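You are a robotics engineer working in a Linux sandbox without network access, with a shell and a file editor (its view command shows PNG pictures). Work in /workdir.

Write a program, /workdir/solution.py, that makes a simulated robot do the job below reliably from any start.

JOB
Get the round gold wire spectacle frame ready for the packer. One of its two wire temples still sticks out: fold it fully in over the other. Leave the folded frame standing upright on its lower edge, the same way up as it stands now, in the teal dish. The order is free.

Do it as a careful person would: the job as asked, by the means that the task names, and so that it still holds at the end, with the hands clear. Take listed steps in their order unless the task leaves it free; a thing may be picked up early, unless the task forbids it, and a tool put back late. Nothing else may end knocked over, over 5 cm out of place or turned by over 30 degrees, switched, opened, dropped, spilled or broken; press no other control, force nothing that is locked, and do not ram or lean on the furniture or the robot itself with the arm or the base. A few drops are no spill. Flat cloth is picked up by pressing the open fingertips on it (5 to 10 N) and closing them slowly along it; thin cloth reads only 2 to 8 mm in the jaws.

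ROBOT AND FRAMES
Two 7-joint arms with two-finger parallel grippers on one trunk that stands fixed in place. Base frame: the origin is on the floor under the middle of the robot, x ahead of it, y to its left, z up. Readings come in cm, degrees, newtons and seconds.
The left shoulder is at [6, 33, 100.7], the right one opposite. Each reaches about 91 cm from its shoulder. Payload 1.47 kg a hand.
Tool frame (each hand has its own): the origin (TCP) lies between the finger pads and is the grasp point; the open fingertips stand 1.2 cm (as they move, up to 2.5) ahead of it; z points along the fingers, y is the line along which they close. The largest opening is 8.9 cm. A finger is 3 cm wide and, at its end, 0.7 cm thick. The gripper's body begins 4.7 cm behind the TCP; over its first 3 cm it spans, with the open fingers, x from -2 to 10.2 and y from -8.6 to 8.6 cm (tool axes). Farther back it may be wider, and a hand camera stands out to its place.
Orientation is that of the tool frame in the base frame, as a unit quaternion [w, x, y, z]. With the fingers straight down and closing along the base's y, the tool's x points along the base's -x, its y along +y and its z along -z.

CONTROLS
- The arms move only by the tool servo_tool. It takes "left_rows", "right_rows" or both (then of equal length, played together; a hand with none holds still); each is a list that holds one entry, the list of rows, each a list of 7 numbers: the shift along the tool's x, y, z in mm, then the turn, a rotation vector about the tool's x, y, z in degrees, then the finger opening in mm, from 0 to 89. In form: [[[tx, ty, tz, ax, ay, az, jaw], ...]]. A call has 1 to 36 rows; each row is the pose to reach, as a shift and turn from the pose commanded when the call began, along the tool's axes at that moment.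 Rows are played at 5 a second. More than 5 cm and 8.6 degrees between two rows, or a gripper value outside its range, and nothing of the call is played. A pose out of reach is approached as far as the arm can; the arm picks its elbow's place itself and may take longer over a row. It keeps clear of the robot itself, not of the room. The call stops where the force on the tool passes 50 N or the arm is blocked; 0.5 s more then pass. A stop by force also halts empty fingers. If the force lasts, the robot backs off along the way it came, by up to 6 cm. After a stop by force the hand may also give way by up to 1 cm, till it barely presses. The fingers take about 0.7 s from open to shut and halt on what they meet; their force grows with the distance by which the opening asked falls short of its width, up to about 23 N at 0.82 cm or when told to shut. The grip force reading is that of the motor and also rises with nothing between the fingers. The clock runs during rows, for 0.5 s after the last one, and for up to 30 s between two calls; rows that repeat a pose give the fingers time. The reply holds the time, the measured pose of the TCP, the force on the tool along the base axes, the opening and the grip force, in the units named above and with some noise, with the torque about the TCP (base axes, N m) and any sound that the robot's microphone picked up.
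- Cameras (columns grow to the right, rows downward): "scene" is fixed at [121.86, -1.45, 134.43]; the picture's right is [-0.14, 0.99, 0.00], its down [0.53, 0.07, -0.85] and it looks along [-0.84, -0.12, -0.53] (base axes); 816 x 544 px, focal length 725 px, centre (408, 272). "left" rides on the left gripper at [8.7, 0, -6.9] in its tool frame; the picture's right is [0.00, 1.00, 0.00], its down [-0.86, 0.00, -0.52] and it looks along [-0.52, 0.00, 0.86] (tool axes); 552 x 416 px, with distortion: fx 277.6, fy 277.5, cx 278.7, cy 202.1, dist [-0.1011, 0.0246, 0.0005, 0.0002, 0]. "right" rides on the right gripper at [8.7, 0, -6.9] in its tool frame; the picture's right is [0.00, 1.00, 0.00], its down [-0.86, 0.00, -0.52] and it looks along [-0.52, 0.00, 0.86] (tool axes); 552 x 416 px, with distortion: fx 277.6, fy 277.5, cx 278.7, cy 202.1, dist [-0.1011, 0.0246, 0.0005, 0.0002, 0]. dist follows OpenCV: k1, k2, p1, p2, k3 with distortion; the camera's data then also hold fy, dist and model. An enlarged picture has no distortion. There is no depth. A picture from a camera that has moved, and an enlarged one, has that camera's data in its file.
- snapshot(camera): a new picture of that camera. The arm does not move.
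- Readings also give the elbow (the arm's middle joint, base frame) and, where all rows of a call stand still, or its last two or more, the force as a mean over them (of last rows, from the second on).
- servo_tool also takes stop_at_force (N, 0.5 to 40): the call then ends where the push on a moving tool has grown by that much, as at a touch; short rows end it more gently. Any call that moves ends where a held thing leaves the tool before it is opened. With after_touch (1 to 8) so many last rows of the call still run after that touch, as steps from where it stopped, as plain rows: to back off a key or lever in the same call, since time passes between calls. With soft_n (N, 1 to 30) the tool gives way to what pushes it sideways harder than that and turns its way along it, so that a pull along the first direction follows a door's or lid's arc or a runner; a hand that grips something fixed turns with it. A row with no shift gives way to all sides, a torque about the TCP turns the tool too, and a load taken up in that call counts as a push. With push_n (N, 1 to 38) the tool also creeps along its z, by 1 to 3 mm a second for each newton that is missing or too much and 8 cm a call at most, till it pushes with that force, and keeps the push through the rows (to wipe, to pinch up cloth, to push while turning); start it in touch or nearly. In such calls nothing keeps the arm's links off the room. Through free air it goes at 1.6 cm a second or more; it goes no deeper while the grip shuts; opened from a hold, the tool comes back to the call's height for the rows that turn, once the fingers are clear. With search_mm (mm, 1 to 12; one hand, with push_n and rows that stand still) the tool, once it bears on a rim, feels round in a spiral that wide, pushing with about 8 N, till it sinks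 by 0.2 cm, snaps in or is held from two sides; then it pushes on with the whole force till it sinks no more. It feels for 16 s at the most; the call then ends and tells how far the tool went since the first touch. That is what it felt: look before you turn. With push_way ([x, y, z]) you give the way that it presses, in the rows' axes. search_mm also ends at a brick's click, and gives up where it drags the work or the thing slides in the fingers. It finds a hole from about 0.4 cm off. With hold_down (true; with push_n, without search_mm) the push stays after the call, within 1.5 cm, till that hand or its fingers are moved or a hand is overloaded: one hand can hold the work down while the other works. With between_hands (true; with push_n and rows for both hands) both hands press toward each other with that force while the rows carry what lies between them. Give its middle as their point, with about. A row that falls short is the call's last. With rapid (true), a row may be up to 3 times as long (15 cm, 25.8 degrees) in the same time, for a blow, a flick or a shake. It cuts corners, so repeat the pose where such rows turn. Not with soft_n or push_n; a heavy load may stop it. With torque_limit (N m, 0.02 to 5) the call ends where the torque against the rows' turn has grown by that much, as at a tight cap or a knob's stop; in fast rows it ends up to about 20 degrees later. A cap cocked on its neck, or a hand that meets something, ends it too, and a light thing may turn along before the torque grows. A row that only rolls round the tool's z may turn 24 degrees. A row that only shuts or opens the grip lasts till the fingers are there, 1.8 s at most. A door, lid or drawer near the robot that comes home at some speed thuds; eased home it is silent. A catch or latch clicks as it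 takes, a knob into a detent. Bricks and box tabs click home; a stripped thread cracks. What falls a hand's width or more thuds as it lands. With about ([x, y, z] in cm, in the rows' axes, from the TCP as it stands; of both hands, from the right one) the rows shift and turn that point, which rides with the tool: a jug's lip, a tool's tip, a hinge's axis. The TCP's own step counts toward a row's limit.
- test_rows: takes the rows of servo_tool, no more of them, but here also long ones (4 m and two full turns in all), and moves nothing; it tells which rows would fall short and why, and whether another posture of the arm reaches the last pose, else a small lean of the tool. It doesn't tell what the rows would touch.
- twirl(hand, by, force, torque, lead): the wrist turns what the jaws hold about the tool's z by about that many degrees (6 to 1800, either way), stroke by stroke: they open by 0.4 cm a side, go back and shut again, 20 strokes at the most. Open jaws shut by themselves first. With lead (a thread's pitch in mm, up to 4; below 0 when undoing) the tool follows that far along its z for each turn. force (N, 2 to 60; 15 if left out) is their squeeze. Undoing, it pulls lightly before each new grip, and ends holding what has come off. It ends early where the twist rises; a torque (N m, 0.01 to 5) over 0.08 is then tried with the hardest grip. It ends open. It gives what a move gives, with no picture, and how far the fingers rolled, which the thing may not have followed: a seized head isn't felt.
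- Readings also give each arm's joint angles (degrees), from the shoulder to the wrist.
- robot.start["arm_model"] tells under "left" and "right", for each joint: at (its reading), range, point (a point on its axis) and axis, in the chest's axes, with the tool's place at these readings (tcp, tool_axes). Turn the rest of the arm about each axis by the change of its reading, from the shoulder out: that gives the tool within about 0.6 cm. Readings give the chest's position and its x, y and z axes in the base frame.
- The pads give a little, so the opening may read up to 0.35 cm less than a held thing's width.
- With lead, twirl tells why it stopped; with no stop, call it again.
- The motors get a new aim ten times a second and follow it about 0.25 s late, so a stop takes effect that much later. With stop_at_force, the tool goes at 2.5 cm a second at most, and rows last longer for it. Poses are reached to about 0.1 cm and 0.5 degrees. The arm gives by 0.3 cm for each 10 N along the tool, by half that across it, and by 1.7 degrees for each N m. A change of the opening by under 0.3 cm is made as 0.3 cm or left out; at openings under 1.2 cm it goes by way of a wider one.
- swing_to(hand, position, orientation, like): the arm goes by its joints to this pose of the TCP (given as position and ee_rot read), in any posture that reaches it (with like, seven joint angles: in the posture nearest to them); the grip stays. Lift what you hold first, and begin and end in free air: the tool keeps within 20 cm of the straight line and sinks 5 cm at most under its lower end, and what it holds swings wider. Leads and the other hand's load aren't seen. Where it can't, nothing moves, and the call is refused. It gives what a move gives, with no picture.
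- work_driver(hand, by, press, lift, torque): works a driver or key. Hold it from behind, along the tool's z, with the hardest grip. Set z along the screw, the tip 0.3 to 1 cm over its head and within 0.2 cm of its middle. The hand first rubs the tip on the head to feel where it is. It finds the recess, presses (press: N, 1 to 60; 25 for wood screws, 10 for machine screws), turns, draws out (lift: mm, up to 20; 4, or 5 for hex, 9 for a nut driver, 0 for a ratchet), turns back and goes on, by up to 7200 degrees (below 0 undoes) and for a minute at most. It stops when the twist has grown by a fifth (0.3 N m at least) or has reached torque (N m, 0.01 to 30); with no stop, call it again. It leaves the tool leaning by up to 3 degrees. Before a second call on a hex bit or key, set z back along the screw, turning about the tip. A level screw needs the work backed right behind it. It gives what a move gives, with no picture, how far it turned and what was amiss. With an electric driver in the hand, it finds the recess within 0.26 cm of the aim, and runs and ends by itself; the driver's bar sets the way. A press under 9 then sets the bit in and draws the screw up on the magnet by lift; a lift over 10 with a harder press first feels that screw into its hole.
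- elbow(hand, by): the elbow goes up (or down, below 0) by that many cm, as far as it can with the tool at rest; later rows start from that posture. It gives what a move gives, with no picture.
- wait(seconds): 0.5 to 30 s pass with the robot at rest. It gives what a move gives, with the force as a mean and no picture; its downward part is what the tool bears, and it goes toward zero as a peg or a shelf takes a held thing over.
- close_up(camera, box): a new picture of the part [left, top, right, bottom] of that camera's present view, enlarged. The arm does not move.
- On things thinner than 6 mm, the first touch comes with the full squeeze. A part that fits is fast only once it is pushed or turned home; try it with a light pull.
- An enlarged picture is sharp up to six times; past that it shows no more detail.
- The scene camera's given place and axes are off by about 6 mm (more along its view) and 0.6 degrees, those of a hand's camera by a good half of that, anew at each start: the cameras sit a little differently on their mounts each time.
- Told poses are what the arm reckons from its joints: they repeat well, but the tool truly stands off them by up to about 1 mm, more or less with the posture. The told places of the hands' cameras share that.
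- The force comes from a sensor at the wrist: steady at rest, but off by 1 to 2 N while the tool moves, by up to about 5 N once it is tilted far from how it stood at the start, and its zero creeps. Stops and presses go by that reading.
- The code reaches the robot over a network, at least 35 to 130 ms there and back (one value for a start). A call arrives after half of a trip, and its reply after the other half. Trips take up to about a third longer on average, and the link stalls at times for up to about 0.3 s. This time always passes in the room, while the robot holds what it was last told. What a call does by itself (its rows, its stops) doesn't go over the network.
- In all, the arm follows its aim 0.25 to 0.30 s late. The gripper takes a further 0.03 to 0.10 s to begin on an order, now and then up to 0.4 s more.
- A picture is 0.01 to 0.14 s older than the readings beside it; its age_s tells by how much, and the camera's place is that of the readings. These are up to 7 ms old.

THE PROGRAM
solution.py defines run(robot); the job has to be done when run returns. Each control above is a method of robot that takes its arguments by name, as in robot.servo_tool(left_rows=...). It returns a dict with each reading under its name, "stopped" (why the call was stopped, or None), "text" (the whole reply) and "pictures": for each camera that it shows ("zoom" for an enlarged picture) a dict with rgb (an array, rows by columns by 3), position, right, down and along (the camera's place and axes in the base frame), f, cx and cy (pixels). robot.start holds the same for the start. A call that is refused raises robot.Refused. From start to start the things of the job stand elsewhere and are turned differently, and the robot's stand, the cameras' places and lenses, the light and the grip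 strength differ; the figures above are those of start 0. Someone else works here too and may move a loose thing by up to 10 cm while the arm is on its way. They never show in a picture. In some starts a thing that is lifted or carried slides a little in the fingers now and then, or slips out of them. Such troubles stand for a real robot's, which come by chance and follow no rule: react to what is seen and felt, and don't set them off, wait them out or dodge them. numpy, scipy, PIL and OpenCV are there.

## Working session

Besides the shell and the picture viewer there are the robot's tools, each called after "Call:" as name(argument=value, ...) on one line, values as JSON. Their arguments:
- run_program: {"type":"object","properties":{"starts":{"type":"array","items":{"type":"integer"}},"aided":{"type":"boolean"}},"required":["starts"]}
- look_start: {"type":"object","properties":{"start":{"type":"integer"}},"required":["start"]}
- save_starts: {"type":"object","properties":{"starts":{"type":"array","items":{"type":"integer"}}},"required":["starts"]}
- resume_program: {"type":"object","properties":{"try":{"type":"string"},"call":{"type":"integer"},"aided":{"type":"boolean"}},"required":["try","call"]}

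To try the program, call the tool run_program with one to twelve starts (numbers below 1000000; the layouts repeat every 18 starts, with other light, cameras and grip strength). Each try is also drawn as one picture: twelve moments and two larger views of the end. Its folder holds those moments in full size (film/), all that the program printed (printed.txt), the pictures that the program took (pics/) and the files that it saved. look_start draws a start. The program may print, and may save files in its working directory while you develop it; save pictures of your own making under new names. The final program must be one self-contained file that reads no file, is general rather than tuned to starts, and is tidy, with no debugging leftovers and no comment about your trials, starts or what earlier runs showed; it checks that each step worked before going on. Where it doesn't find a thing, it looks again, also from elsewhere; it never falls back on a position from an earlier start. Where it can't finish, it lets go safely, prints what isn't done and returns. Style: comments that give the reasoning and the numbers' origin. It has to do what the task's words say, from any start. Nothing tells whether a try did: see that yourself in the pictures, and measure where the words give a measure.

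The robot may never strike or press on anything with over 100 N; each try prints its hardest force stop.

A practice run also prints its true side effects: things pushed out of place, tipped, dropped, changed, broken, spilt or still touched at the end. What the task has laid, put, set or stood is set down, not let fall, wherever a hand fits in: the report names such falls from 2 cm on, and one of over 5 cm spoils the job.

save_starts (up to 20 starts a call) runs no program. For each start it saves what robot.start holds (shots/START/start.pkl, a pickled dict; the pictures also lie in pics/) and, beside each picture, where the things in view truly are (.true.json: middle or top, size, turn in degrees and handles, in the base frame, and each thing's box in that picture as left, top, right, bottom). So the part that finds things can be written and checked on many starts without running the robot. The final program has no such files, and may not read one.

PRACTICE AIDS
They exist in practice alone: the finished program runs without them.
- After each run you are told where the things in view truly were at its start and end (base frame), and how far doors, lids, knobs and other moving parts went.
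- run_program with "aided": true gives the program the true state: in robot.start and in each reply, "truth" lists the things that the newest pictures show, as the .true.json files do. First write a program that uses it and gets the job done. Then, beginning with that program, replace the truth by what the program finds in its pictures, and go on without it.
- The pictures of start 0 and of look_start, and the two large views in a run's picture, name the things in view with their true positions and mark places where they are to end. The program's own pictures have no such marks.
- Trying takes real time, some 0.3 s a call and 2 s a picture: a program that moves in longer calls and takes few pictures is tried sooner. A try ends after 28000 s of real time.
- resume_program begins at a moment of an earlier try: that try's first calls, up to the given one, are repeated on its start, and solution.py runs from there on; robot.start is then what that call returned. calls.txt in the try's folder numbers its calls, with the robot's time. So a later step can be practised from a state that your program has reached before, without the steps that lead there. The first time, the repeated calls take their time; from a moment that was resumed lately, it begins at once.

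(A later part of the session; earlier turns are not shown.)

```bash
cd /workdir && ls && wc -l src/* && cat dev/build.sh && cat src/a_geometry.py src/b_frame.py
```

```text
dev
my
pics
runs
shots
solution.py
src
start0
   94 src/a_geometry.py
   41 src/b_frame.py
  370 src/c_vision.py
  185 src/d_arms.py
  269 src/e_plan.py
  330 src/f_job.py
 1289 total
#!/bin/sh
cd /workdir
cat src/[a-z]_*.py > my/clean.py
if [ "$1" = clean ]; then cp my/clean.py solution.py; else cat my/clean.py dev/tr.py dev/hooks.py $1 > solution.py; fi
python3 -c "import ast;ast.parse(open('solution.py').read())" && wc -l solution.py
"""Fold the open temple of a wire spectacle frame and stand the frame upright in the teal dish.

One hand pinches the lens on the folded side and holds the frame just clear of the bench while the
other sweeps the open temple in with its shut fingers. The first hand then carries the frame low
into the dish and sets it down by touch. Every round starts with a fresh look at the bench and does
whatever is still missing, so the same loop checks the result and recovers from a slip or from a
thing that was moved.

Lengths are in cm and angles in degrees; jaw openings are in mm, as the robot takes them. A pose is
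a 4 x 4 matrix in the base frame; most helpers also take stacks of them.
"""
from collections import namedtuple
from contextlib import suppress
from itertools import islice, product

import cv2
import numpy as np
from scipy import linalg, ndimage, optimize
from scipy.spatial import cKDTree
from scipy.spatial.transform import Rotation


class Setback(Exception):
    """A step did not work out: let go, look again and plan anew."""


# ---------------------------------------------------------------------------------------- geometry

X, Y, Z = np.eye(3)
inverse = np.linalg.inv


def unit(vector):
    return np.asarray(vector, float) / np.linalg.norm(vector, axis=-1, keepdims=True)


def wrap(angle):
    return (angle + 180) % 360 - 180


def shift(vector):
    pose = np.tile(np.eye(4), np.shape(vector)[:-1] + (1, 1))
    pose[..., :3, 3] = vector
    return pose


def turn(rotation_vector):
    pose = shift(np.zeros_like(rotation_vector))
    pose[..., :3, :3] = Rotation.from_rotvec(rotation_vector, degrees=True).as_matrix()
    return pose


def turn_of(pose):
    return Rotation.from_matrix(pose[..., :3, :3]).as_rotvec(degrees=True)


def pose_at(place, z, x_towards):
    """The pose at a place with this z axis, its x axis as near to x_towards as can be."""
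    z = unit(z)
    y = unit(np.cross(z, x_towards))
    pose = shift(place)
    pose[:3, :3] = np.column_stack([np.cross(y, z), y, z])
    return pose


def moved_to(pose, place):
    return shift(place - pose[:3, 3]) @ pose


def carried(pose, points):
    """Points given in a pose's own axes (or in those of a stack of poses), seen from outside."""
    return points @ np.swapaxes(pose[..., :3, :3], -1, -2) + pose[..., None, :3, 3]


def tilt_of(pose):
    return np.degrees(np.arccos(np.clip(pose[2, 2], -1, 1)))


def heading_of(pose):
    return np.degrees(np.arctan2(pose[..., 1, 0], pose[..., 0, 0]))


def is_near(pose, other):
    miss = inverse(pose) @ other
    return np.linalg.norm(miss[:3, 3]) < 0.6 and np.linalg.norm(turn_of(miss)) < 3


def polyline(corners, spacing):
    corners = np.array(corners, float)
    legs = [np.linspace(a, b, max(1, round(np.linalg.norm(b - a) / spacing)), endpoint=False)
            for a, b in zip(corners, corners[1:])]
    return np.concatenate(legs + [corners[-1:]])


# ------------------------------------------------------------------------------- the frame's shape
# Measured on enlarged pictures. The origin lies between the feet of the two rims, x runs towards
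# the hinge of the open temple, y backwards and z up. The temple's angle is 0 along the front.

OPEN, SHUT = 90.0, 8.0          # the temple's two stops; shut, it lies just behind the other one
HINGE = np.array([6.62, 0.5, 3.2])
LENS = np.array([3.45, -0.33, 2.21])
MIDDLE = np.array([0, 0, 2.2])
MIRROR = np.array([-1, 1, 1])
LENSES = np.array([LENS, LENS * MIRROR])
WIRE_RADIUS = 0.14
SPACING = 0.2                   # between the points that stand for the wire


def rim_curve():
    angle = np.linspace(0, 2 * np.pi, 72, endpoint=False)
    out = 2.44 * np.cos(angle) * (1 + 0.059 * np.sin(angle) + 0.038 * np.sin(angle) ** 2)
    up = 2.07 * np.sin(angle) * (1 + 0.038 * np.cos(angle) ** 2)
    return LENS + np.column_stack([out, 0.077 * out + 0.013 * out ** 2, up])


HALF_FRONT = [rim_curve(),
              polyline([[1.01, -0.42, 3.02], [0.5, -0.56, 3.39], [0, -0.56, 3.39]], SPACING),
              polyline([[5.88, -0.1, 3.17], [6.64, 0.02, 3.2], HINGE], SPACING)]
TEMPLE = polyline([[0, 0, 0], [-8.26, 0, 0], [-9.88, 0, -0.75], [-12.17, 0, -2.82]], SPACING)
RIGID_CURVES = HALF_FRONT + [curve * MIRROR for curve in HALF_FRONT + [HINGE + TEMPLE]]
RIGID = np.concatenate(RIGID_CURVES)
RIGID_TANGENTS = np.concatenate([np.gradient(curve, axis=0) for curve in RIGID_CURVES])

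Frame = namedtuple("Frame", "pose angle")


def temple_points(angle):
    return HINGE + carried(turn(-angle * Z), TEMPLE)


def wire_points(angle):
    """The whole frame in its own axes: the rigid part first, then the temple that moves."""
    return np.concatenate([RIGID, temple_points(angle)])
```

```bash
cd /workdir && cat src/f_job.py
```

```text
# ----------------------------------------------------------------------------------------- the job

ROUNDS = 12
FOLDED = SHUT + 3       # the pictures give the temple's angle to about a degree
UPRIGHT = 12            # folded, the frame leans back a few degrees onto the tips of its temples


def survey_pose(side, elsewhere=0):
    """High over the bench's front, looking inwards along it, with the hand leaning outwards."""
    outward, y = OUTWARD[side], {"left": 32, "right": -48}[side]
    aside = np.array([(0, 0, 0), (-7, -8, 0), (4, 8, -3), (-4, 12, 2)][elsewhere % 4]) * [1, outward, 1]
    return looking([52, y, 122] + aside, [57, y - 25 * outward, 80], -outward * Y)


def rest_pose(side):
    """Out of the other arm's way, with the bench still in view."""
    return shift([-13, 6 * OUTWARD[side], 0]) @ survey_pose(side)


def middle_of(frame):
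    return carried(frame.pose, wire_points(frame.angle)).mean(0)


def still_to_do(frame, dish):
    in_dish = (outside_dish(dish, carried(frame.pose, wire_points(frame.angle))).max() < 0
               and abs(frame.pose[2, 3] - dish[2, 3] - DISH_FLOOR) < 2)
    return [fault for fault, fine in (("the temple is not folded in", frame.angle < FOLDED),
                                      ("the frame is not in the dish", in_dish),
                                      ("the frame is not upright", tilt_of(frame.pose) < UPRIGHT)) if not fine]


class Job:
    def __init__(self, robot):
        self.rig = Rig(robot)
        self.failures = (Setback, robot.Refused)
        self.bench = self.planner = None
        self.fit = None         # the latest fit of the free frame, which also knows the cameras' errors
        self.grasp = None       # while the frame is held: how, and its temple's angle
        self.angle = OPEN
        self.setbacks = 0
        self.missing = ["the frame and the dish were not found"]

    def run(self):
        for rounds_left in range(ROUNDS, -1, -1):
            try:
                views = self.survey()
                self.missing = still_to_do(self.fit.frame, self.bench.dish)
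                if not self.missing:
                    print("Done: the folded frame stands upright in the dish.")
                    return
                if rounds_left:
                    self.work(views)
            except self.failures as setback:
                print(f"Setback: {setback}")
                self.let_go()
                self.setbacks += 1
        print("Not done: " + "; ".join(self.missing) + ".")

    def work(self, views):
        self.look_closer(views)
        plan = self.choose(self.plans(self.fit.frame), taking=True)
        planned_top = self.bench.top
        self.take(plan)
        stops = shift((self.bench.top - planned_top) * Z) @ plan.stops
        if plan.taker:
            self.hand_over(stops, plan.taker)
            self.bring_over_bench()
        else:
            self.carry(stops)
            if plan.folds:
                self.lower(stops[-1])
                self.fold()
            if plan.folds or outside_dish(self.bench.dish, stops[-1][:3, 3]) < 0:
                self.bring_over_dish()
        self.lower(self.held().pose)
        self.release()

    def plans(self, frame):
        if abs(tilt_of(frame.pose) - 90) < 30:
            yield from islice(self.planner.handovers(frame), 15)
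        yield from self.planner.plans(frame, frame.angle < FOLDED)

    # ----- looking

    def survey(self):
        """Find the dish, map the bench and find the frame; from other places after a setback."""
        rig = self.rig
        for side in SHOULDER:
            self.travel(side, survey_pose(side, self.setbacks))
        views = [rig.picture(camera) for camera in CAMERA_ERROR]
        dish = find_dish(views)
        if dish is not None:
            self.set_bench(Bench(views, dish))
            for place in likely_places(views, self.bench):
                sights = rig.sights(views, place, 14)
                if len(sights) > 1:
                    self.fit = search_frame(sights, place)
                    if self.fit.is_good():
                        return views
        raise Setback("the dish is not in view" if dish is None else "the frame is not in view")

    def set_bench(self, bench):
        self.bench, self.planner = bench, Planner(bench, self.setbacks)

    def look_closer(self, views):
        """One more view, from nearer and turned a quarter round: it fills in the map around the
        frame, and tells the camera's mounting error from the frame's place."""
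        place = middle_of(self.fit.frame)
        side = "left" if place[1] > 5 else "right"
        eye = [max(place[0] - 14, 48), place[1] + 5 * OUTWARD[side], self.bench.top + 34]
        self.travel(OTHER[side], rest_pose(OTHER[side]))
        self.travel(side, looking(eye, place - 4 * X, X))
        view = self.rig.picture(side)
        self.confirm(view)
        dish = find_dish(views + [view], self.bench.top_under(self.fit.frame))
        self.set_bench(Bench(views + [view], self.bench.dish if dish is None else dish))
        self.bench.forget(self.fit.frame)

    def confirm(self, view):
        """Add a view of the free frame to its fit. All views must agree, or it has been moved."""
        before = self.fit.frame
        sights = self.rig.sights([view], middle_of(before), 12)
        self.fit = Fit(self.fit.sights + sights, before).settle()
        if (not sights or min(self.fit.agreement(sights[0])) < 0.55 or not self.fit.is_good()
                or np.linalg.norm(middle_of(self.fit.frame) - middle_of(before)) > 1.5):
            raise Setback("the frame is not where it was seen")

    def held(self):
        """The frame in the hand, by the latest knowledge of how it sits there."""
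        if not self.rig.holds(self.grasp.side):
            raise Setback("the frame is not in the fingers")
        return Frame(self.rig.tool(self.grasp.side) @ inverse(self.grasp.tool), self.angle)

    def look_at_held(self):
        """See how the frame sits in the fingers now, in case it slid, and how its temple stands.
        Returns whether the pictures told."""
        rig, expected = self.rig, self.held()
        sights = rig.sights([rig.picture(camera) for camera in CAMERA_ERROR], middle_of(expected), 12)
        fit = Fit(sights, expected, self.fit).settle()
        # The fingers hide up to half of the wire.
        seen = fit.is_good(0.4) and np.linalg.norm(fit.frame.pose[:3, 3] - expected.pose[:3, 3]) < 3
        if seen:
            self.grasp = self.grasp._replace(tool=inverse(fit.frame.pose) @ rig.tool(self.grasp.side))
            self.angle = fit.frame.angle
        return seen

    # ----- moving

    def aloft(self, pose):
        """The nearest pose in the free air over the bench's front edge, or before it."""
        x, y, z = pose[:3, 3]
        if not self.bench:
            return pose
        return moved_to(pose, [min(x, np.polyval(self.bench.edge, y) + 5), y, max(z, self.bench.top + 20)])

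    def travel(self, side, goal):
        """Bring an empty hand, opened wide, to a pose in free air: straight if that is clear, else
        by way of the air over the bench's front edge."""
        rig, start = self.rig, self.rig.tool(side)
        if is_near(start, goal):
            return
        leave, arrive = self.aloft(start), self.aloft(goal)
        for stops in ([goal], [arrive, goal], [leave, goal], [leave, arrive, goal]):
            if not self.bench or self.planner.passes_over(through(side, [start] + stops, BRISK)):
                break
        rig.opening[side] = WIDE
        for stop in stops:
            if rig.play(side, rig.way_to(side, stop, BRISK)):
                raise Setback(f"the {side} hand has met something")
            if not is_near(rig.tool(side), stop):
                break
        if rig.is_twisted(side) or not is_near(rig.tool(side), goal):
            rig.play(side, rig.way_to(side, self.aloft(rig.tool(side)), BRISK))
            rig.swing(side, arrive)
            rig.go(side, goal, BRISK)

    def reaches(self, plan, taking):
        """Whether the robot's own check of its reach lets a plan through."""
        side, stops = plan.grasp.side, plan.stops @ plan.grasp.tool
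        stops = [self.rig.tool(side), *[backed_off(stops[0])] * taking, *stops]
        return self.rig.reaches(side, through(side, stops, BRISK))

    def choose(self, plans, taking=False):
        for plan in islice(plans, 25):
            if self.reaches(plan, taking):
                return plan
        raise Setback("no clear way to move the frame was found")

    def take(self, plan):
        """Take the free frame, after a last look from just before it."""
        side = plan.grasp.side
        self.travel(OTHER[side], rest_pose(OTHER[side]))
        self.travel(side, backed_off(self.fit.frame.pose @ plan.grasp.tool))
        if not self.reaches(plan, taking=False):
            raise Setback("the arm cannot go on from the posture that it has come in")
        self.confirm(self.rig.picture(side))
        self.bench.top = self.bench.top_under(self.fit.frame)
        self.grip(self.fit.frame, plan.grasp, from_floor=bool(plan.taker))

    def grip(self, frame, grasp, from_floor=False):
        rig, side, tool = self.rig, grasp.side, frame.pose @ grasp.tool
        rig.opening[side] = grasp.opening
        rig.go(side, backed_off(tool), STEADY)
        rig.go(side, tool, STEADY, stop_at_force=5)
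        if from_floor and rig.feel(side, rig.way_to(side, shift(-1.3 * Z) @ tool, CREEP)):
            rig.go(side, shift(0.15 * Z) @ rig.tool(side), STEADY)      # the tips advance as they close
        # The frame weighs a few grams: closing slowly lets it slide to the middle, not topple.
        rig.move_jaws(side, [*np.arange(grasp.opening - 4, grasp.opening - 19, -4), 0])
        if not rig.holds(side):
            raise Setback("the fingers missed the frame")
        self.grasp, self.angle = grasp._replace(tool=inverse(frame.pose) @ rig.tool(side)), frame.angle

    def hand_over(self, stops, taker):
        """Tip the frame up by its rim and pass it on. Failing that, put it back as it lay."""
        rig, giver = self.rig, self.grasp.side
        way_back = stops[1::-1] @ self.grasp.tool
        try:
            self.carry(stops)
            self.travel(taker.side, backed_off(self.held().pose @ taker.tool))
            self.look_at_held()
            self.grip(self.held(), taker)
        except self.failures:
            self.withdraw(taker.side)
            if rig.holds(giver):
                rig.play(giver, through(giver, [rig.tool(giver), *way_back], STEADY), stop_at_force=5)
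                self.release()
            raise
        rig.move_jaws(giver, [RIM_OPENING])
        rig.go(giver, backed_off(rig.tool(giver)), STEADY)
        self.look_at_held()

    def carry(self, stops):
        grasp = self.grasp
        if len(stops) > 1:
            stops = [self.rig.tool(grasp.side), *(stops[1:] @ grasp.tool)]
            self.rig.follow(grasp.side, through(grasp.side, stops, STEADY, pivot(grasp)))
            self.look_at_held()

    def lower(self, over):
        """Level the frame and let it down under this pose until it is felt to touch."""
        rig, side = self.rig, self.grasp.side
        spot = levelled(over)
        floor = self.bench.top + max(self.bench.around(spot[:3, 3], 0)[0], 0)
        high = min(floor + 1.3, self.held().pose[2, 3])
        above, below = (moved_to(spot, [*spot[:2, 3], z]) @ self.grasp.tool for z in (high, floor - 1.6))
        rig.go(side, above, STEADY, stop_at_force=5)
        touched = rig.feel(side, rig.way_to(side, below, CREEP))
        self.held()
        if not touched:
            raise Setback("the frame found nothing to stand on")

    def fold(self):
        """Sweep the temple in with the other hand, until it is felt and seen to be at its stop."""
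        rig, holder, pusher = self.rig, self.grasp.side, OTHER[self.grasp.side]
        costs = self.planner.push_costs(self.grasp, self.held().pose[None])[:, 0]
        push = self.grasp.pushes[costs.argmin()]
        rig.go(holder, shift(HOVER * Z) @ rig.tool(holder), STEADY)
        self.travel(pusher, backed_off(self.held().pose @ pushing(push, [self.angle + 15])[0]))
        self.look_at_held()
        for _ in range(3):
            # The hinge turns with next to no force, so the first resistance is its stop. The creep
            # covers what the frame's and the fingers' places may be off by.
            pose = self.held().pose
            sweep = pose @ pushing(push, np.arange(max(self.angle + 15, SHUT + 20), SHUT + 12, -4))
            rig.move_jaws(pusher, [0])
            rig.go(pusher, backed_off(sweep[0]), BRISK)
            rig.go(pusher, sweep[0], STEADY, stop_at_force=5)
            if not rig.play(pusher, sweep, stop_at_force=4):
                rig.feel(pusher, pose @ pushing(push, np.arange(SHUT + 12, SHUT - 12, -1.2)))
            clear = shift(0.7 * pose[:3, 1]) @ rig.tool(pusher)
            rig.go(pusher, clear, STEADY)
            rig.go(pusher, backed_off(clear), STEADY)
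            rig.move_jaws(pusher, [WIDE])
            if not self.look_at_held():
                self.angle = SHUT       # unseen for now; the survey at the end checks it
            if self.angle < FOLDED - 1:
                self.travel(pusher, rest_pose(pusher))
                return
        raise Setback("the temple does not fold in fully")

    def bring_over_dish(self):
        """Carry the frame over the middle of the dish, following the dish if it has been moved."""
        for _ in range(3):
            views = [self.rig.picture(camera) for camera in CAMERA_ERROR]
            dish = find_dish(views, self.bench.top)
            if dish is not None:
                self.bench.put_dish(dish)
            frame = self.held()
            if outside_dish(self.bench.dish, carried(frame.pose, wire_points(SHUT))).max() < -1.0:
                return
            self.carry(self.choose(self.planner.ranked(frame, [self.planner.into_dish(frame, self.grasp)])).stops)
        raise Setback("the frame did not get over the dish")

    def bring_over_bench(self):
        side = OTHER[self.grasp.side]
        self.travel(side, rest_pose(side))
        frame = self.held()
        self.carry(self.choose(self.planner.ranked(frame, [self.planner.onto_bench(frame, self.grasp)])).stops)

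    def release(self):
        """Open just enough, since one finger may sit between the temples, and draw back."""
        rig, side = self.rig, self.grasp.side
        self.grasp = None
        rig.move_jaws(side, [max(14, 10 * rig.width(side) + 4)])
        rig.go(side, backed_off(rig.tool(side)), (0.7, 4.0))

    def withdraw(self, side):
        """Draw a hand that is not holding the frame back along its fingers, if it is down at work."""
        rig = self.rig
        if self.bench and rig.tool(side)[2, 3] < self.bench.top + 20:
            with suppress(*self.failures):
                if rig.holds(side):
                    rig.move_jaws(side, [10 * rig.width(side) + 4])
                rig.go(side, backed_off(rig.tool(side)), STEADY)

    def let_go(self):
        """After a setback: draw empty hands back, and set down what is held on the bare bench."""
        holder = self.grasp.side if self.grasp and self.rig.holds(self.grasp.side) else None
        for side in SHOULDER:
            if side != holder:
                self.withdraw(side)
        if holder:
            for step in (self.bring_over_bench, lambda: self.lower(self.held().pose), self.release):
                with suppress(*self.failures):
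                    step()
        self.grasp = None


def run(robot):
    Job(robot).run()
```

```bash
cd /workdir && cat src/c_vision.py
```

```text
# ---------------------------------------------------------------------------------------- pictures

class View:
    """A picture with its camera, and the colours that matter in it."""

    def __init__(self, camera, picture):
        self.camera = camera
        self.eye = np.array(picture["position"], float)
        self.axes = np.column_stack([picture["right"], picture["down"], picture["along"]])
        self.focal = picture["f"]
        self.centre = np.array([picture["cx"], picture["cy"]])
        self.barrel = picture.get("dist", np.zeros(2))[:2]
        self.size = np.array(picture["rgb"].shape[1::-1])
        red, green, blue = cv2.split(cv2.GaussianBlur(picture["rgb"].astype(np.float32), (0, 0), 0.8))
        # Ratios of colours hardly change with light or shadow. Green over red is 0.26 or more on
        # the bench and in the dish, 0.11 at most on the floor and on black and grey things. Blue
        # over green is 0.1 higher in the dish than on the bench, whatever the camera's cast.
        greenish = (green - red) / (green + red + 10) > 0.18
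        bluish = (blue - green) / (blue + green + 10)
        bench_blue = np.percentile(bluish[greenish], 20) if greenish.any() else 0
        self.teal = greenish & (bluish > bench_blue + 0.06)
        self.green = greenish & ~self.teal
        # Red over blue is about 0.25 on the wire, 0 on grey and below 0 on the bench and the dish.
        self.warmth = (red - blue) / (red + green + blue + 20)

    def stretch(self, flat):
        square = np.sum(flat ** 2, -1, keepdims=True)
        return 1 + self.barrel[0] * square + self.barrel[1] * square ** 2

    def pixels(self, points):
        local = (points - self.eye) @ self.axes
        flat = local[..., :2] / np.maximum(local[..., 2:], 0.1)
        return self.centre + self.focal * flat * self.stretch(flat)

    def flat(self, pixels):
        """Where pixels lie on the undistorted picture plane 1 cm before the camera."""
        flat = seen = (pixels - self.centre) / self.focal
        for _ in range(6):
            flat = seen / self.stretch(flat)
        return flat

    def rays(self, pixels):
        return self.flat(pixels) @ self.axes[:, :2].T + self.axes[:, 2]

    def pixels_per_cm(self, point):
        return self.focal / max((point - self.eye) @ self.axes[:, 2], 1)

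    def sample(self, image, points, outside=0):
        """The image's values where these points appear."""
        pixels = self.pixels(points)
        inside = np.all((pixels >= 0) & (pixels < self.size), -1)
        column, row = np.moveaxis(np.clip(pixels, 0, self.size - 1).astype(int), -1, 0)
        return np.where(inside, image[row, column], outside)

    def ridges(self, width):
        """How much warmer each pixel is than its surroundings, for streaks under `width` pixels.
        Broad yellow things (pads, tape, buttons) and their fringes count for nothing."""
        broad = cv2.morphologyEx(self.warmth, cv2.MORPH_OPEN, disc(width))
        return np.where(cv2.dilate(broad, disc(width)) < 0.15, self.warmth - broad, 0)


def disc(width):
    return cv2.getStructuringElement(cv2.MORPH_ELLIPSE, (int(width) | 1,) * 2)


def grown(mask, width):
    return cv2.dilate(mask.astype(np.uint8), disc(width)) > 0


def pixels_of(mask, most=400):
    pixels = np.argwhere(mask)[:, ::-1] + 0.5
    return pixels[::len(pixels) // most + 1]


def meeting_point(eyes, rays):
    """The point nearest to several lines of sight, and by how much they miss it on average."""
    across = np.array([np.eye(3) - np.outer(ray, ray) for ray in unit(rays)])
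    point = np.linalg.lstsq(across.sum(0), np.einsum("nij,nj->i", across, eyes), rcond=None)[0]
    return point, np.linalg.norm(np.einsum("nij,nj->ni", across, point - eyes), axis=1).mean()


# ---------------------------------------------------------------------------------------- the dish

DISH_HALF, DISH_CORNER, DISH_HEIGHT, DISH_FLOOR = np.array([9.0, 10.0]), 1.5, 2.2, 0.3


def outside_dish(dish, points):
    """How far points lie outside the dish's outline, seen from above (below 0: inside)."""
    beyond = np.abs(carried(inverse(dish), points)[..., :2]) - DISH_HALF + DISH_CORNER
    return np.linalg.norm(np.maximum(beyond, 0), axis=-1) + np.minimum(beyond.max(-1), 0) - DISH_CORNER


def find_dish(views, top=None):
    """The pose of the middle of the dish's underside, or None. Two views also tell the height of
    the bench's top; where that is given, one is enough.

    Wherever teal borders on bench green, the line of sight just grazes the dish."""
    eyes, middles, edges = [], [], []
    for view in views:
        patches, _ = ndimage.label(ndimage.binary_opening(view.teal, disc(5)))
        areas = np.bincount(patches.ravel())[1:]
        if areas.size and areas.max() > 600:
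            patch = ndimage.binary_fill_holes(patches == areas.argmax() + 1)
            border = patch & grown(~patch, 3) & grown(ndimage.binary_opening(view.green, disc(5)), 5)
            if border.sum() > 40:
                eyes.append(view.eye)
                middles.append(view.rays(pixels_of(patch).mean(0)))
                edges.append(view.rays(pixels_of(border, 150)))
    if len(eyes) < (2 if top is None else 1):
        return None

    def pose(guess):
        return shift([*guess[:2], guess[2] if top is None else top]) @ turn(guess[3] * Z)

    def misses(guess):
        dish = pose(guess)
        heights = dish[2, 3] + np.linspace(0, DISH_HEIGHT, 5)[:, None, None]
        return np.concatenate([outside_dish(dish, eye + rays * (heights - eye[2]) / rays[:, 2:]).min(0)
                               for eye, rays in zip(eyes, edges)])

    if top is None:
        place = meeting_point(np.array(eyes), middles)[0] - DISH_HEIGHT / 2 * Z
    else:
        place = np.mean([eye + ray * (top - eye[2]) / ray[2] for eye, ray in zip(eyes, middles)], 0)
    best = min((optimize.least_squares(misses, [*place, yaw], loss="cauchy", f_scale=0.5)
                for yaw in (0, 45, 90, 135)), key=lambda fit: fit.cost)
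    return pose(best.x) if np.median(np.abs(best.fun)) < 0.8 else None


# --------------------------------------------------------------------------------------- the bench

class Bench:
    """A map of how high things stand on the bench. Space counts as free only where a camera has
    seen the bench's green through it, or before the bench's front edge."""

    CELL = 0.5
    CORNER = np.array([20.0, -85.0])        # the map covers all that the arms reach
    SHAPE = (180, 340)
    CARVED = 10.0                           # what is not seen to be lower may be of any height

    def __init__(self, views, dish):
        self.top = dish[2, 3]
        cells = self.CORNER + self.CELL * (np.moveaxis(np.indices(self.SHAPE), 0, -1) + 0.5)
        self.cells = np.dstack([cells, np.full(self.SHAPE, self.top)])
        height = np.full(self.SHAPE, np.inf)
        for view in views:
            if view.camera != "scene":      # its place is told too roughly for this
                free = self.free_pixels(view)
                for level in np.arange(self.CARVED, -0.5, -1.0):
                    height[view.sample(free, self.cells + level * Z, False) & (height > level)] = level
        self.edge = self.front_edge(height == 0)
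        height[self.behind_edge(self.cells) < 0] = -np.inf
        # The outer 2 cm of what hides the bench are taken to be no higher than that either.
        height[np.isposinf(height) & grown(height <= self.CARVED, 9)] = self.CARVED
        self.without_dish = height
        self.put_dish(dish)

    def behind_edge(self, points):
        return points[..., 0] - np.polyval(self.edge, points[..., 1])

    def top_under(self, frame):
        """The height of the bench's top by the frame that rests on it. This is surer than by the
        dish, and errs as the grasp does, so that a lift counted from it comes out right."""
        points = carried(frame.pose, wire_points(frame.angle))
        points = points[self.behind_edge(points) > 1.5]
        feet = points[:, 2] - WIRE_RADIUS - DISH_FLOOR * (outside_dish(self.dish, points) < 0)
        return np.clip(feet.min(), self.top - 1.8, self.top + 1.8) if feet.size else self.top

    def forget(self, frame):
        """Take what the frame itself has left in the map out of it."""
        footprint = cKDTree(carried(frame.pose, np.concatenate([wire_points(frame.angle), LENSES]))[:, :2])
        near = np.isfinite(footprint.query(self.cells[..., :2], distance_upper_bound=1.3)[0])
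        self.without_dish[near] = np.minimum(self.without_dish[near], 0)
        self.put_dish(self.dish)

    def put_dish(self, dish):
        outside = outside_dish(dish, self.cells)
        self.dish = dish
        self.height = np.select([outside < -1, outside < 0.7], [DISH_FLOOR, DISH_HEIGHT], self.without_dish)

    @staticmethod
    def free_pixels(view):
        """Bench and dish, with the gaps that the frame's own wire and lenses leave closed."""
        free = ndimage.binary_opening(view.green | view.teal, disc(3))
        wire = grown(view.ridges(5) > 0.05, 5) & grown(free, 5)
        gaps, _ = ndimage.label(~(free | wire))
        return (np.bincount(gaps.ravel()) < 250)[gaps] | (gaps == 0)

    def front_edge(self, bare):
        """The straight line x(y) along the bare cells that lie nearest to the robot."""
        bare = ndimage.binary_opening(bare, disc(7))
        seen = np.flatnonzero(bare.any(0))
        if not seen.size:
            raise Setback("the bench's top is not in view")
        x, y = self.cells[bare.argmax(0)[seen], seen, :2].T
        return optimize.least_squares(lambda line: np.polyval(line, y) + self.CELL / 2 - x,
                                      [0, np.percentile(x, 25)], loss="cauchy", f_scale=0.3).x

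    def around(self, points, margin):
        """The heights, over the bench's top, under each point and `margin` to all sides of it."""
        points = points[..., None, :] + margin * np.array([[0, 0, 0], X, -X, Y, -Y])
        index = np.clip((points[..., :2] - self.CORNER) / self.CELL, 0, np.subtract(self.SHAPE, 1))
        return self.height[tuple(np.moveaxis(index.astype(int), -1, 0))]

    def headroom(self, points, margin):
        """How far the lowest of these points stays above whatever lies within `margin` of it."""
        return (points[..., 2] - self.top - self.around(points, margin).max(-1)).min(-1)

    def is_bare(self, points, margin):
        return np.all(np.abs(self.around(points, margin)) < 0.1, (-2, -1))


# -------------------------------------------------------------------------------- finding the frame

def likely_places(views, bench, count=3):
    """The places on the bench where most views show thin warm streaks, best first."""
    cells = bench.cells + MIDDLE
    maps = []
    for view in views:
        ridges = view.ridges(view.pixels_per_cm(bench.dish[:3, 3]) + 4)
        on_bench = cv2.blur((view.green | view.teal).astype(np.float32), (15, 15)) > 0.3
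        streaks = view.sample((ridges > 0.03) & (view.warmth > 0) & on_bench, cells)
        maps.append(np.sqrt(ndimage.gaussian_filter(streaks.astype(float), 5 / bench.CELL)))
    evidence = np.sum(maps, 0) - 0.7 * np.max(maps, 0)      # one view alone proves little
    evidence[(bench.behind_edge(cells) > 38) | ~grown(bench.height <= DISH_HEIGHT, 9)] = 0    # out of reach
    places = []
    while len(places) < count and evidence.max() > 0.02:
        places.append(cells[np.unravel_index(evidence.argmax(), evidence.shape)])
        evidence[np.linalg.norm(cells - places[-1], axis=-1) < 14] = 0
    return places


class WireView:
    """The gold wire in an enlarged picture of the surroundings of a place."""

    def __init__(self, view, place):
        self.view = view
        self.scale = view.pixels_per_cm(place)
        gold = (view.ridges(0.9 * self.scale) > 0.09) & (view.warmth > 0.03)
        gold = ndimage.binary_opening(gold, np.ones((2, 2)))
        self.wire = view.flat(pixels_of(gold))
        self.length = gold.sum() / self.scale ** 2 / 0.25       # the wire is about 0.25 cm thick
        self.distance = cv2.distanceTransform((~gold).astype(np.uint8), cv2.DIST_L2, 3) / self.scale


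# The told places and axes of the cameras are off by this much, in cm and degrees, by the task.
CAMERA_ERROR = {"left": (0.3, 0.35), "right": (0.3, 0.35), "scene": (0.6, 0.6)}


class Fit:
    """The frame's pose and its temple's angle, fitted to the wire in several pictures. Each
    camera's small mounting error is fitted along with them, or carried on from an earlier fit."""

    def __init__(self, sights, frame, earlier=None):
        self.sights, self.frame = sights, frame
        if earlier:
            self.expected = earlier.errors
            self.firmness = inverse(inverse(earlier.normal)[7:, 7:])
        else:
            spread = np.array([[place] * 3 + [np.radians(aim)] * 3 for place, aim in CAMERA_ERROR.values()])
            self.expected, self.firmness = np.zeros_like(spread), np.diag(spread.ravel() ** -2)
        self.errors, self.normal = self.expected.copy(), None

    def local(self, sight, points):
        """Points in the axes of the camera as it really sits."""
        error = self.errors[list(CAMERA_ERROR).index(sight.view.camera)]
        local = (points - sight.view.eye) @ sight.view.axes
        return local - error[:3] - np.cross(error[3:], local)

    def gaps(self, sight, points):
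        """How far from the nearest gold each point appears."""
        view = sight.view
        return view.sample(sight.distance, view.eye + self.local(sight, points) @ view.axes.T, 9.0)

    def choose_angle(self):
        angles = np.arange(SHUT, OPEN + 1, 2.0)
        temples = carried(self.frame.pose, np.array([temple_points(angle) for angle in angles]))
        cost = sum(np.minimum(self.gaps(sight, temples), 0.5).mean(1) for sight in self.sights)
        self.frame = self.frame._replace(angle=angles[cost.argmin()])

    def matches(self, sight, points):
        """For each gold pixel, the nearest of the points and how far off that appears."""
        local = self.local(sight, points)
        distance, nearest = cKDTree(local[:, :2] / local[:, 2:]).query(sight.wire)
        return nearest, distance * local[nearest, 2], local[nearest]

    def improve(self, reach):
        """One Gauss-Newton step that draws the model onto the gold within about `reach` of it."""
        pose, angle = self.frame
        points = carried(pose, wire_points(angle))
        tangents = np.concatenate([RIGID_TANGENTS, np.gradient(temple_points(angle), axis=0)])
        swing = np.cross(points - carried(pose, HINGE), pose[:3, 2])
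        swing[:len(RIGID)] = 0
        # Unknowns: the frame's shift, its turn, the temple's angle, then the cameras' errors. The
        # first seven are only damped, to keep a step short where the pictures say nothing.
        normal = linalg.block_diag(np.diag([1] * 3 + [30] * 4), self.firmness)
        pull = np.concatenate([np.zeros(7), self.firmness @ (self.expected - self.errors).ravel()])
        for sight in self.sights:
            view = sight.view
            nearest, distance, local = self.matches(sight, points)
            # Only a miss across the wire counts: along the normal of the plane through eye and wire.
            across = unit(np.cross(local, tangents[nearest] @ pose[:3, :3].T @ view.axes) + 1e-9)
            miss = np.sum((sight.wire * local[:, 2:] - local[:, :2]) * across[:, :2], 1)
            outside = across @ view.axes.T
            slope = np.zeros((len(miss), len(pull)))
            slope[:, :3] = outside
            slope[:, 3:6] = np.cross(points[nearest] - pose[:3, 3], outside)
            slope[:, 6] = np.sum(swing[nearest] * outside, 1)
            first = 7 + 6 * list(CAMERA_ERROR).index(view.camera)
            slope[:, first:first + 6] = -np.hstack([across, np.cross(local, across)])
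            # A picture counts as some 20 readings good to 0.1 cm, as its pixels err together.
            weight = 20 / 0.1 ** 2 / max(len(miss), 100) / (1 + (distance / reach) ** 4) ** 2
            normal += slope.T * weight @ slope
            pull += slope.T * weight @ miss
        step = np.linalg.solve(normal, pull)
        self.normal = normal
        self.errors += step[7:].reshape(-1, 6)
        self.frame = Frame(moved_to(turn(np.degrees(step[3:6])) @ pose, pose[:3, 3] + step[:3]),
                           np.clip(angle + np.degrees(step[6]), 0, OPEN + 10))

    def settle(self):
        for reach in (1.2, 0.8, 0.5, 0.3):
            self.choose_angle()
            for _ in range(3):
                self.improve(reach)
        for _ in range(4):
            self.improve(0.2)
        return self

    def agreement(self, sight):
        """The share of the model that lies on gold, and the share of the gold near the frame that
        the model explains."""
        points = carried(self.frame.pose, wire_points(self.frame.angle))
        distance = self.matches(sight, points)[1]
        return (np.mean(self.gaps(sight, points) < 0.12),
                np.sum(distance < 0.25) / max(np.sum(distance < 6), 20))

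    def score(self):
        return np.mean([np.prod(self.agreement(sight)) for sight in self.sights])

    def is_good(self, share=0.6):
        """Two pictures must show this share of the model, and little else."""
        shares = [self.agreement(sight) for sight in self.sights]
        return sum(covered > share and explained > 0.7 for covered, explained in shares) > 1


def search_frame(sights, place):
    """The best fit over all the ways in which the frame can stand or lie near a place."""
    outline = RIGID[::4] - MIDDLE
    turns = [turn(yaw * Z) @ turn(roll * X) for yaw, roll in product(range(0, 360, 12), range(0, 360, 30))]
    shapes = place + carried(np.array(turns), outline)
    slides = np.array(list(product(np.arange(-8, 8.1, 0.5), repeat=2)))
    costs, rays = [], []
    for sight in sights:
        # Slide each shape over the picture to where it lies best on the gold.
        view, pad = sight.view, int(9 * sight.scale)
        gaps = np.pad(np.minimum(sight.distance, 0.8), pad, constant_values=0.8)
        stride = [1, gaps.shape[1]]
        offsets = np.round(slides * sight.scale).astype(int) @ stride
        indices = (np.clip(view.pixels(shapes), 0, view.size - 1).astype(int) + pad) @ stride
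        cost = np.array([gaps.ravel()[offsets[:, None] + index].mean(1) for index in indices])
        costs.append(cost.min(1))
        rays.append(view.rays(view.pixels(place) + slides[cost.argmin(1)] * sight.scale))
    eyes = np.array([sight.view.eye for sight in sights])
    middles, misses = zip(*(meeting_point(eyes, each) for each in np.stack(rays, 1)))
    ranking = np.argsort(np.mean(costs, 0) + 0.03 * np.minimum(misses, 2))
    return max((Fit(sights, Frame(shift(middles[i]) @ turns[i] @ shift(-MIDDLE), OPEN)).settle()
                for i in ranking[:16]), key=Fit.score)
```

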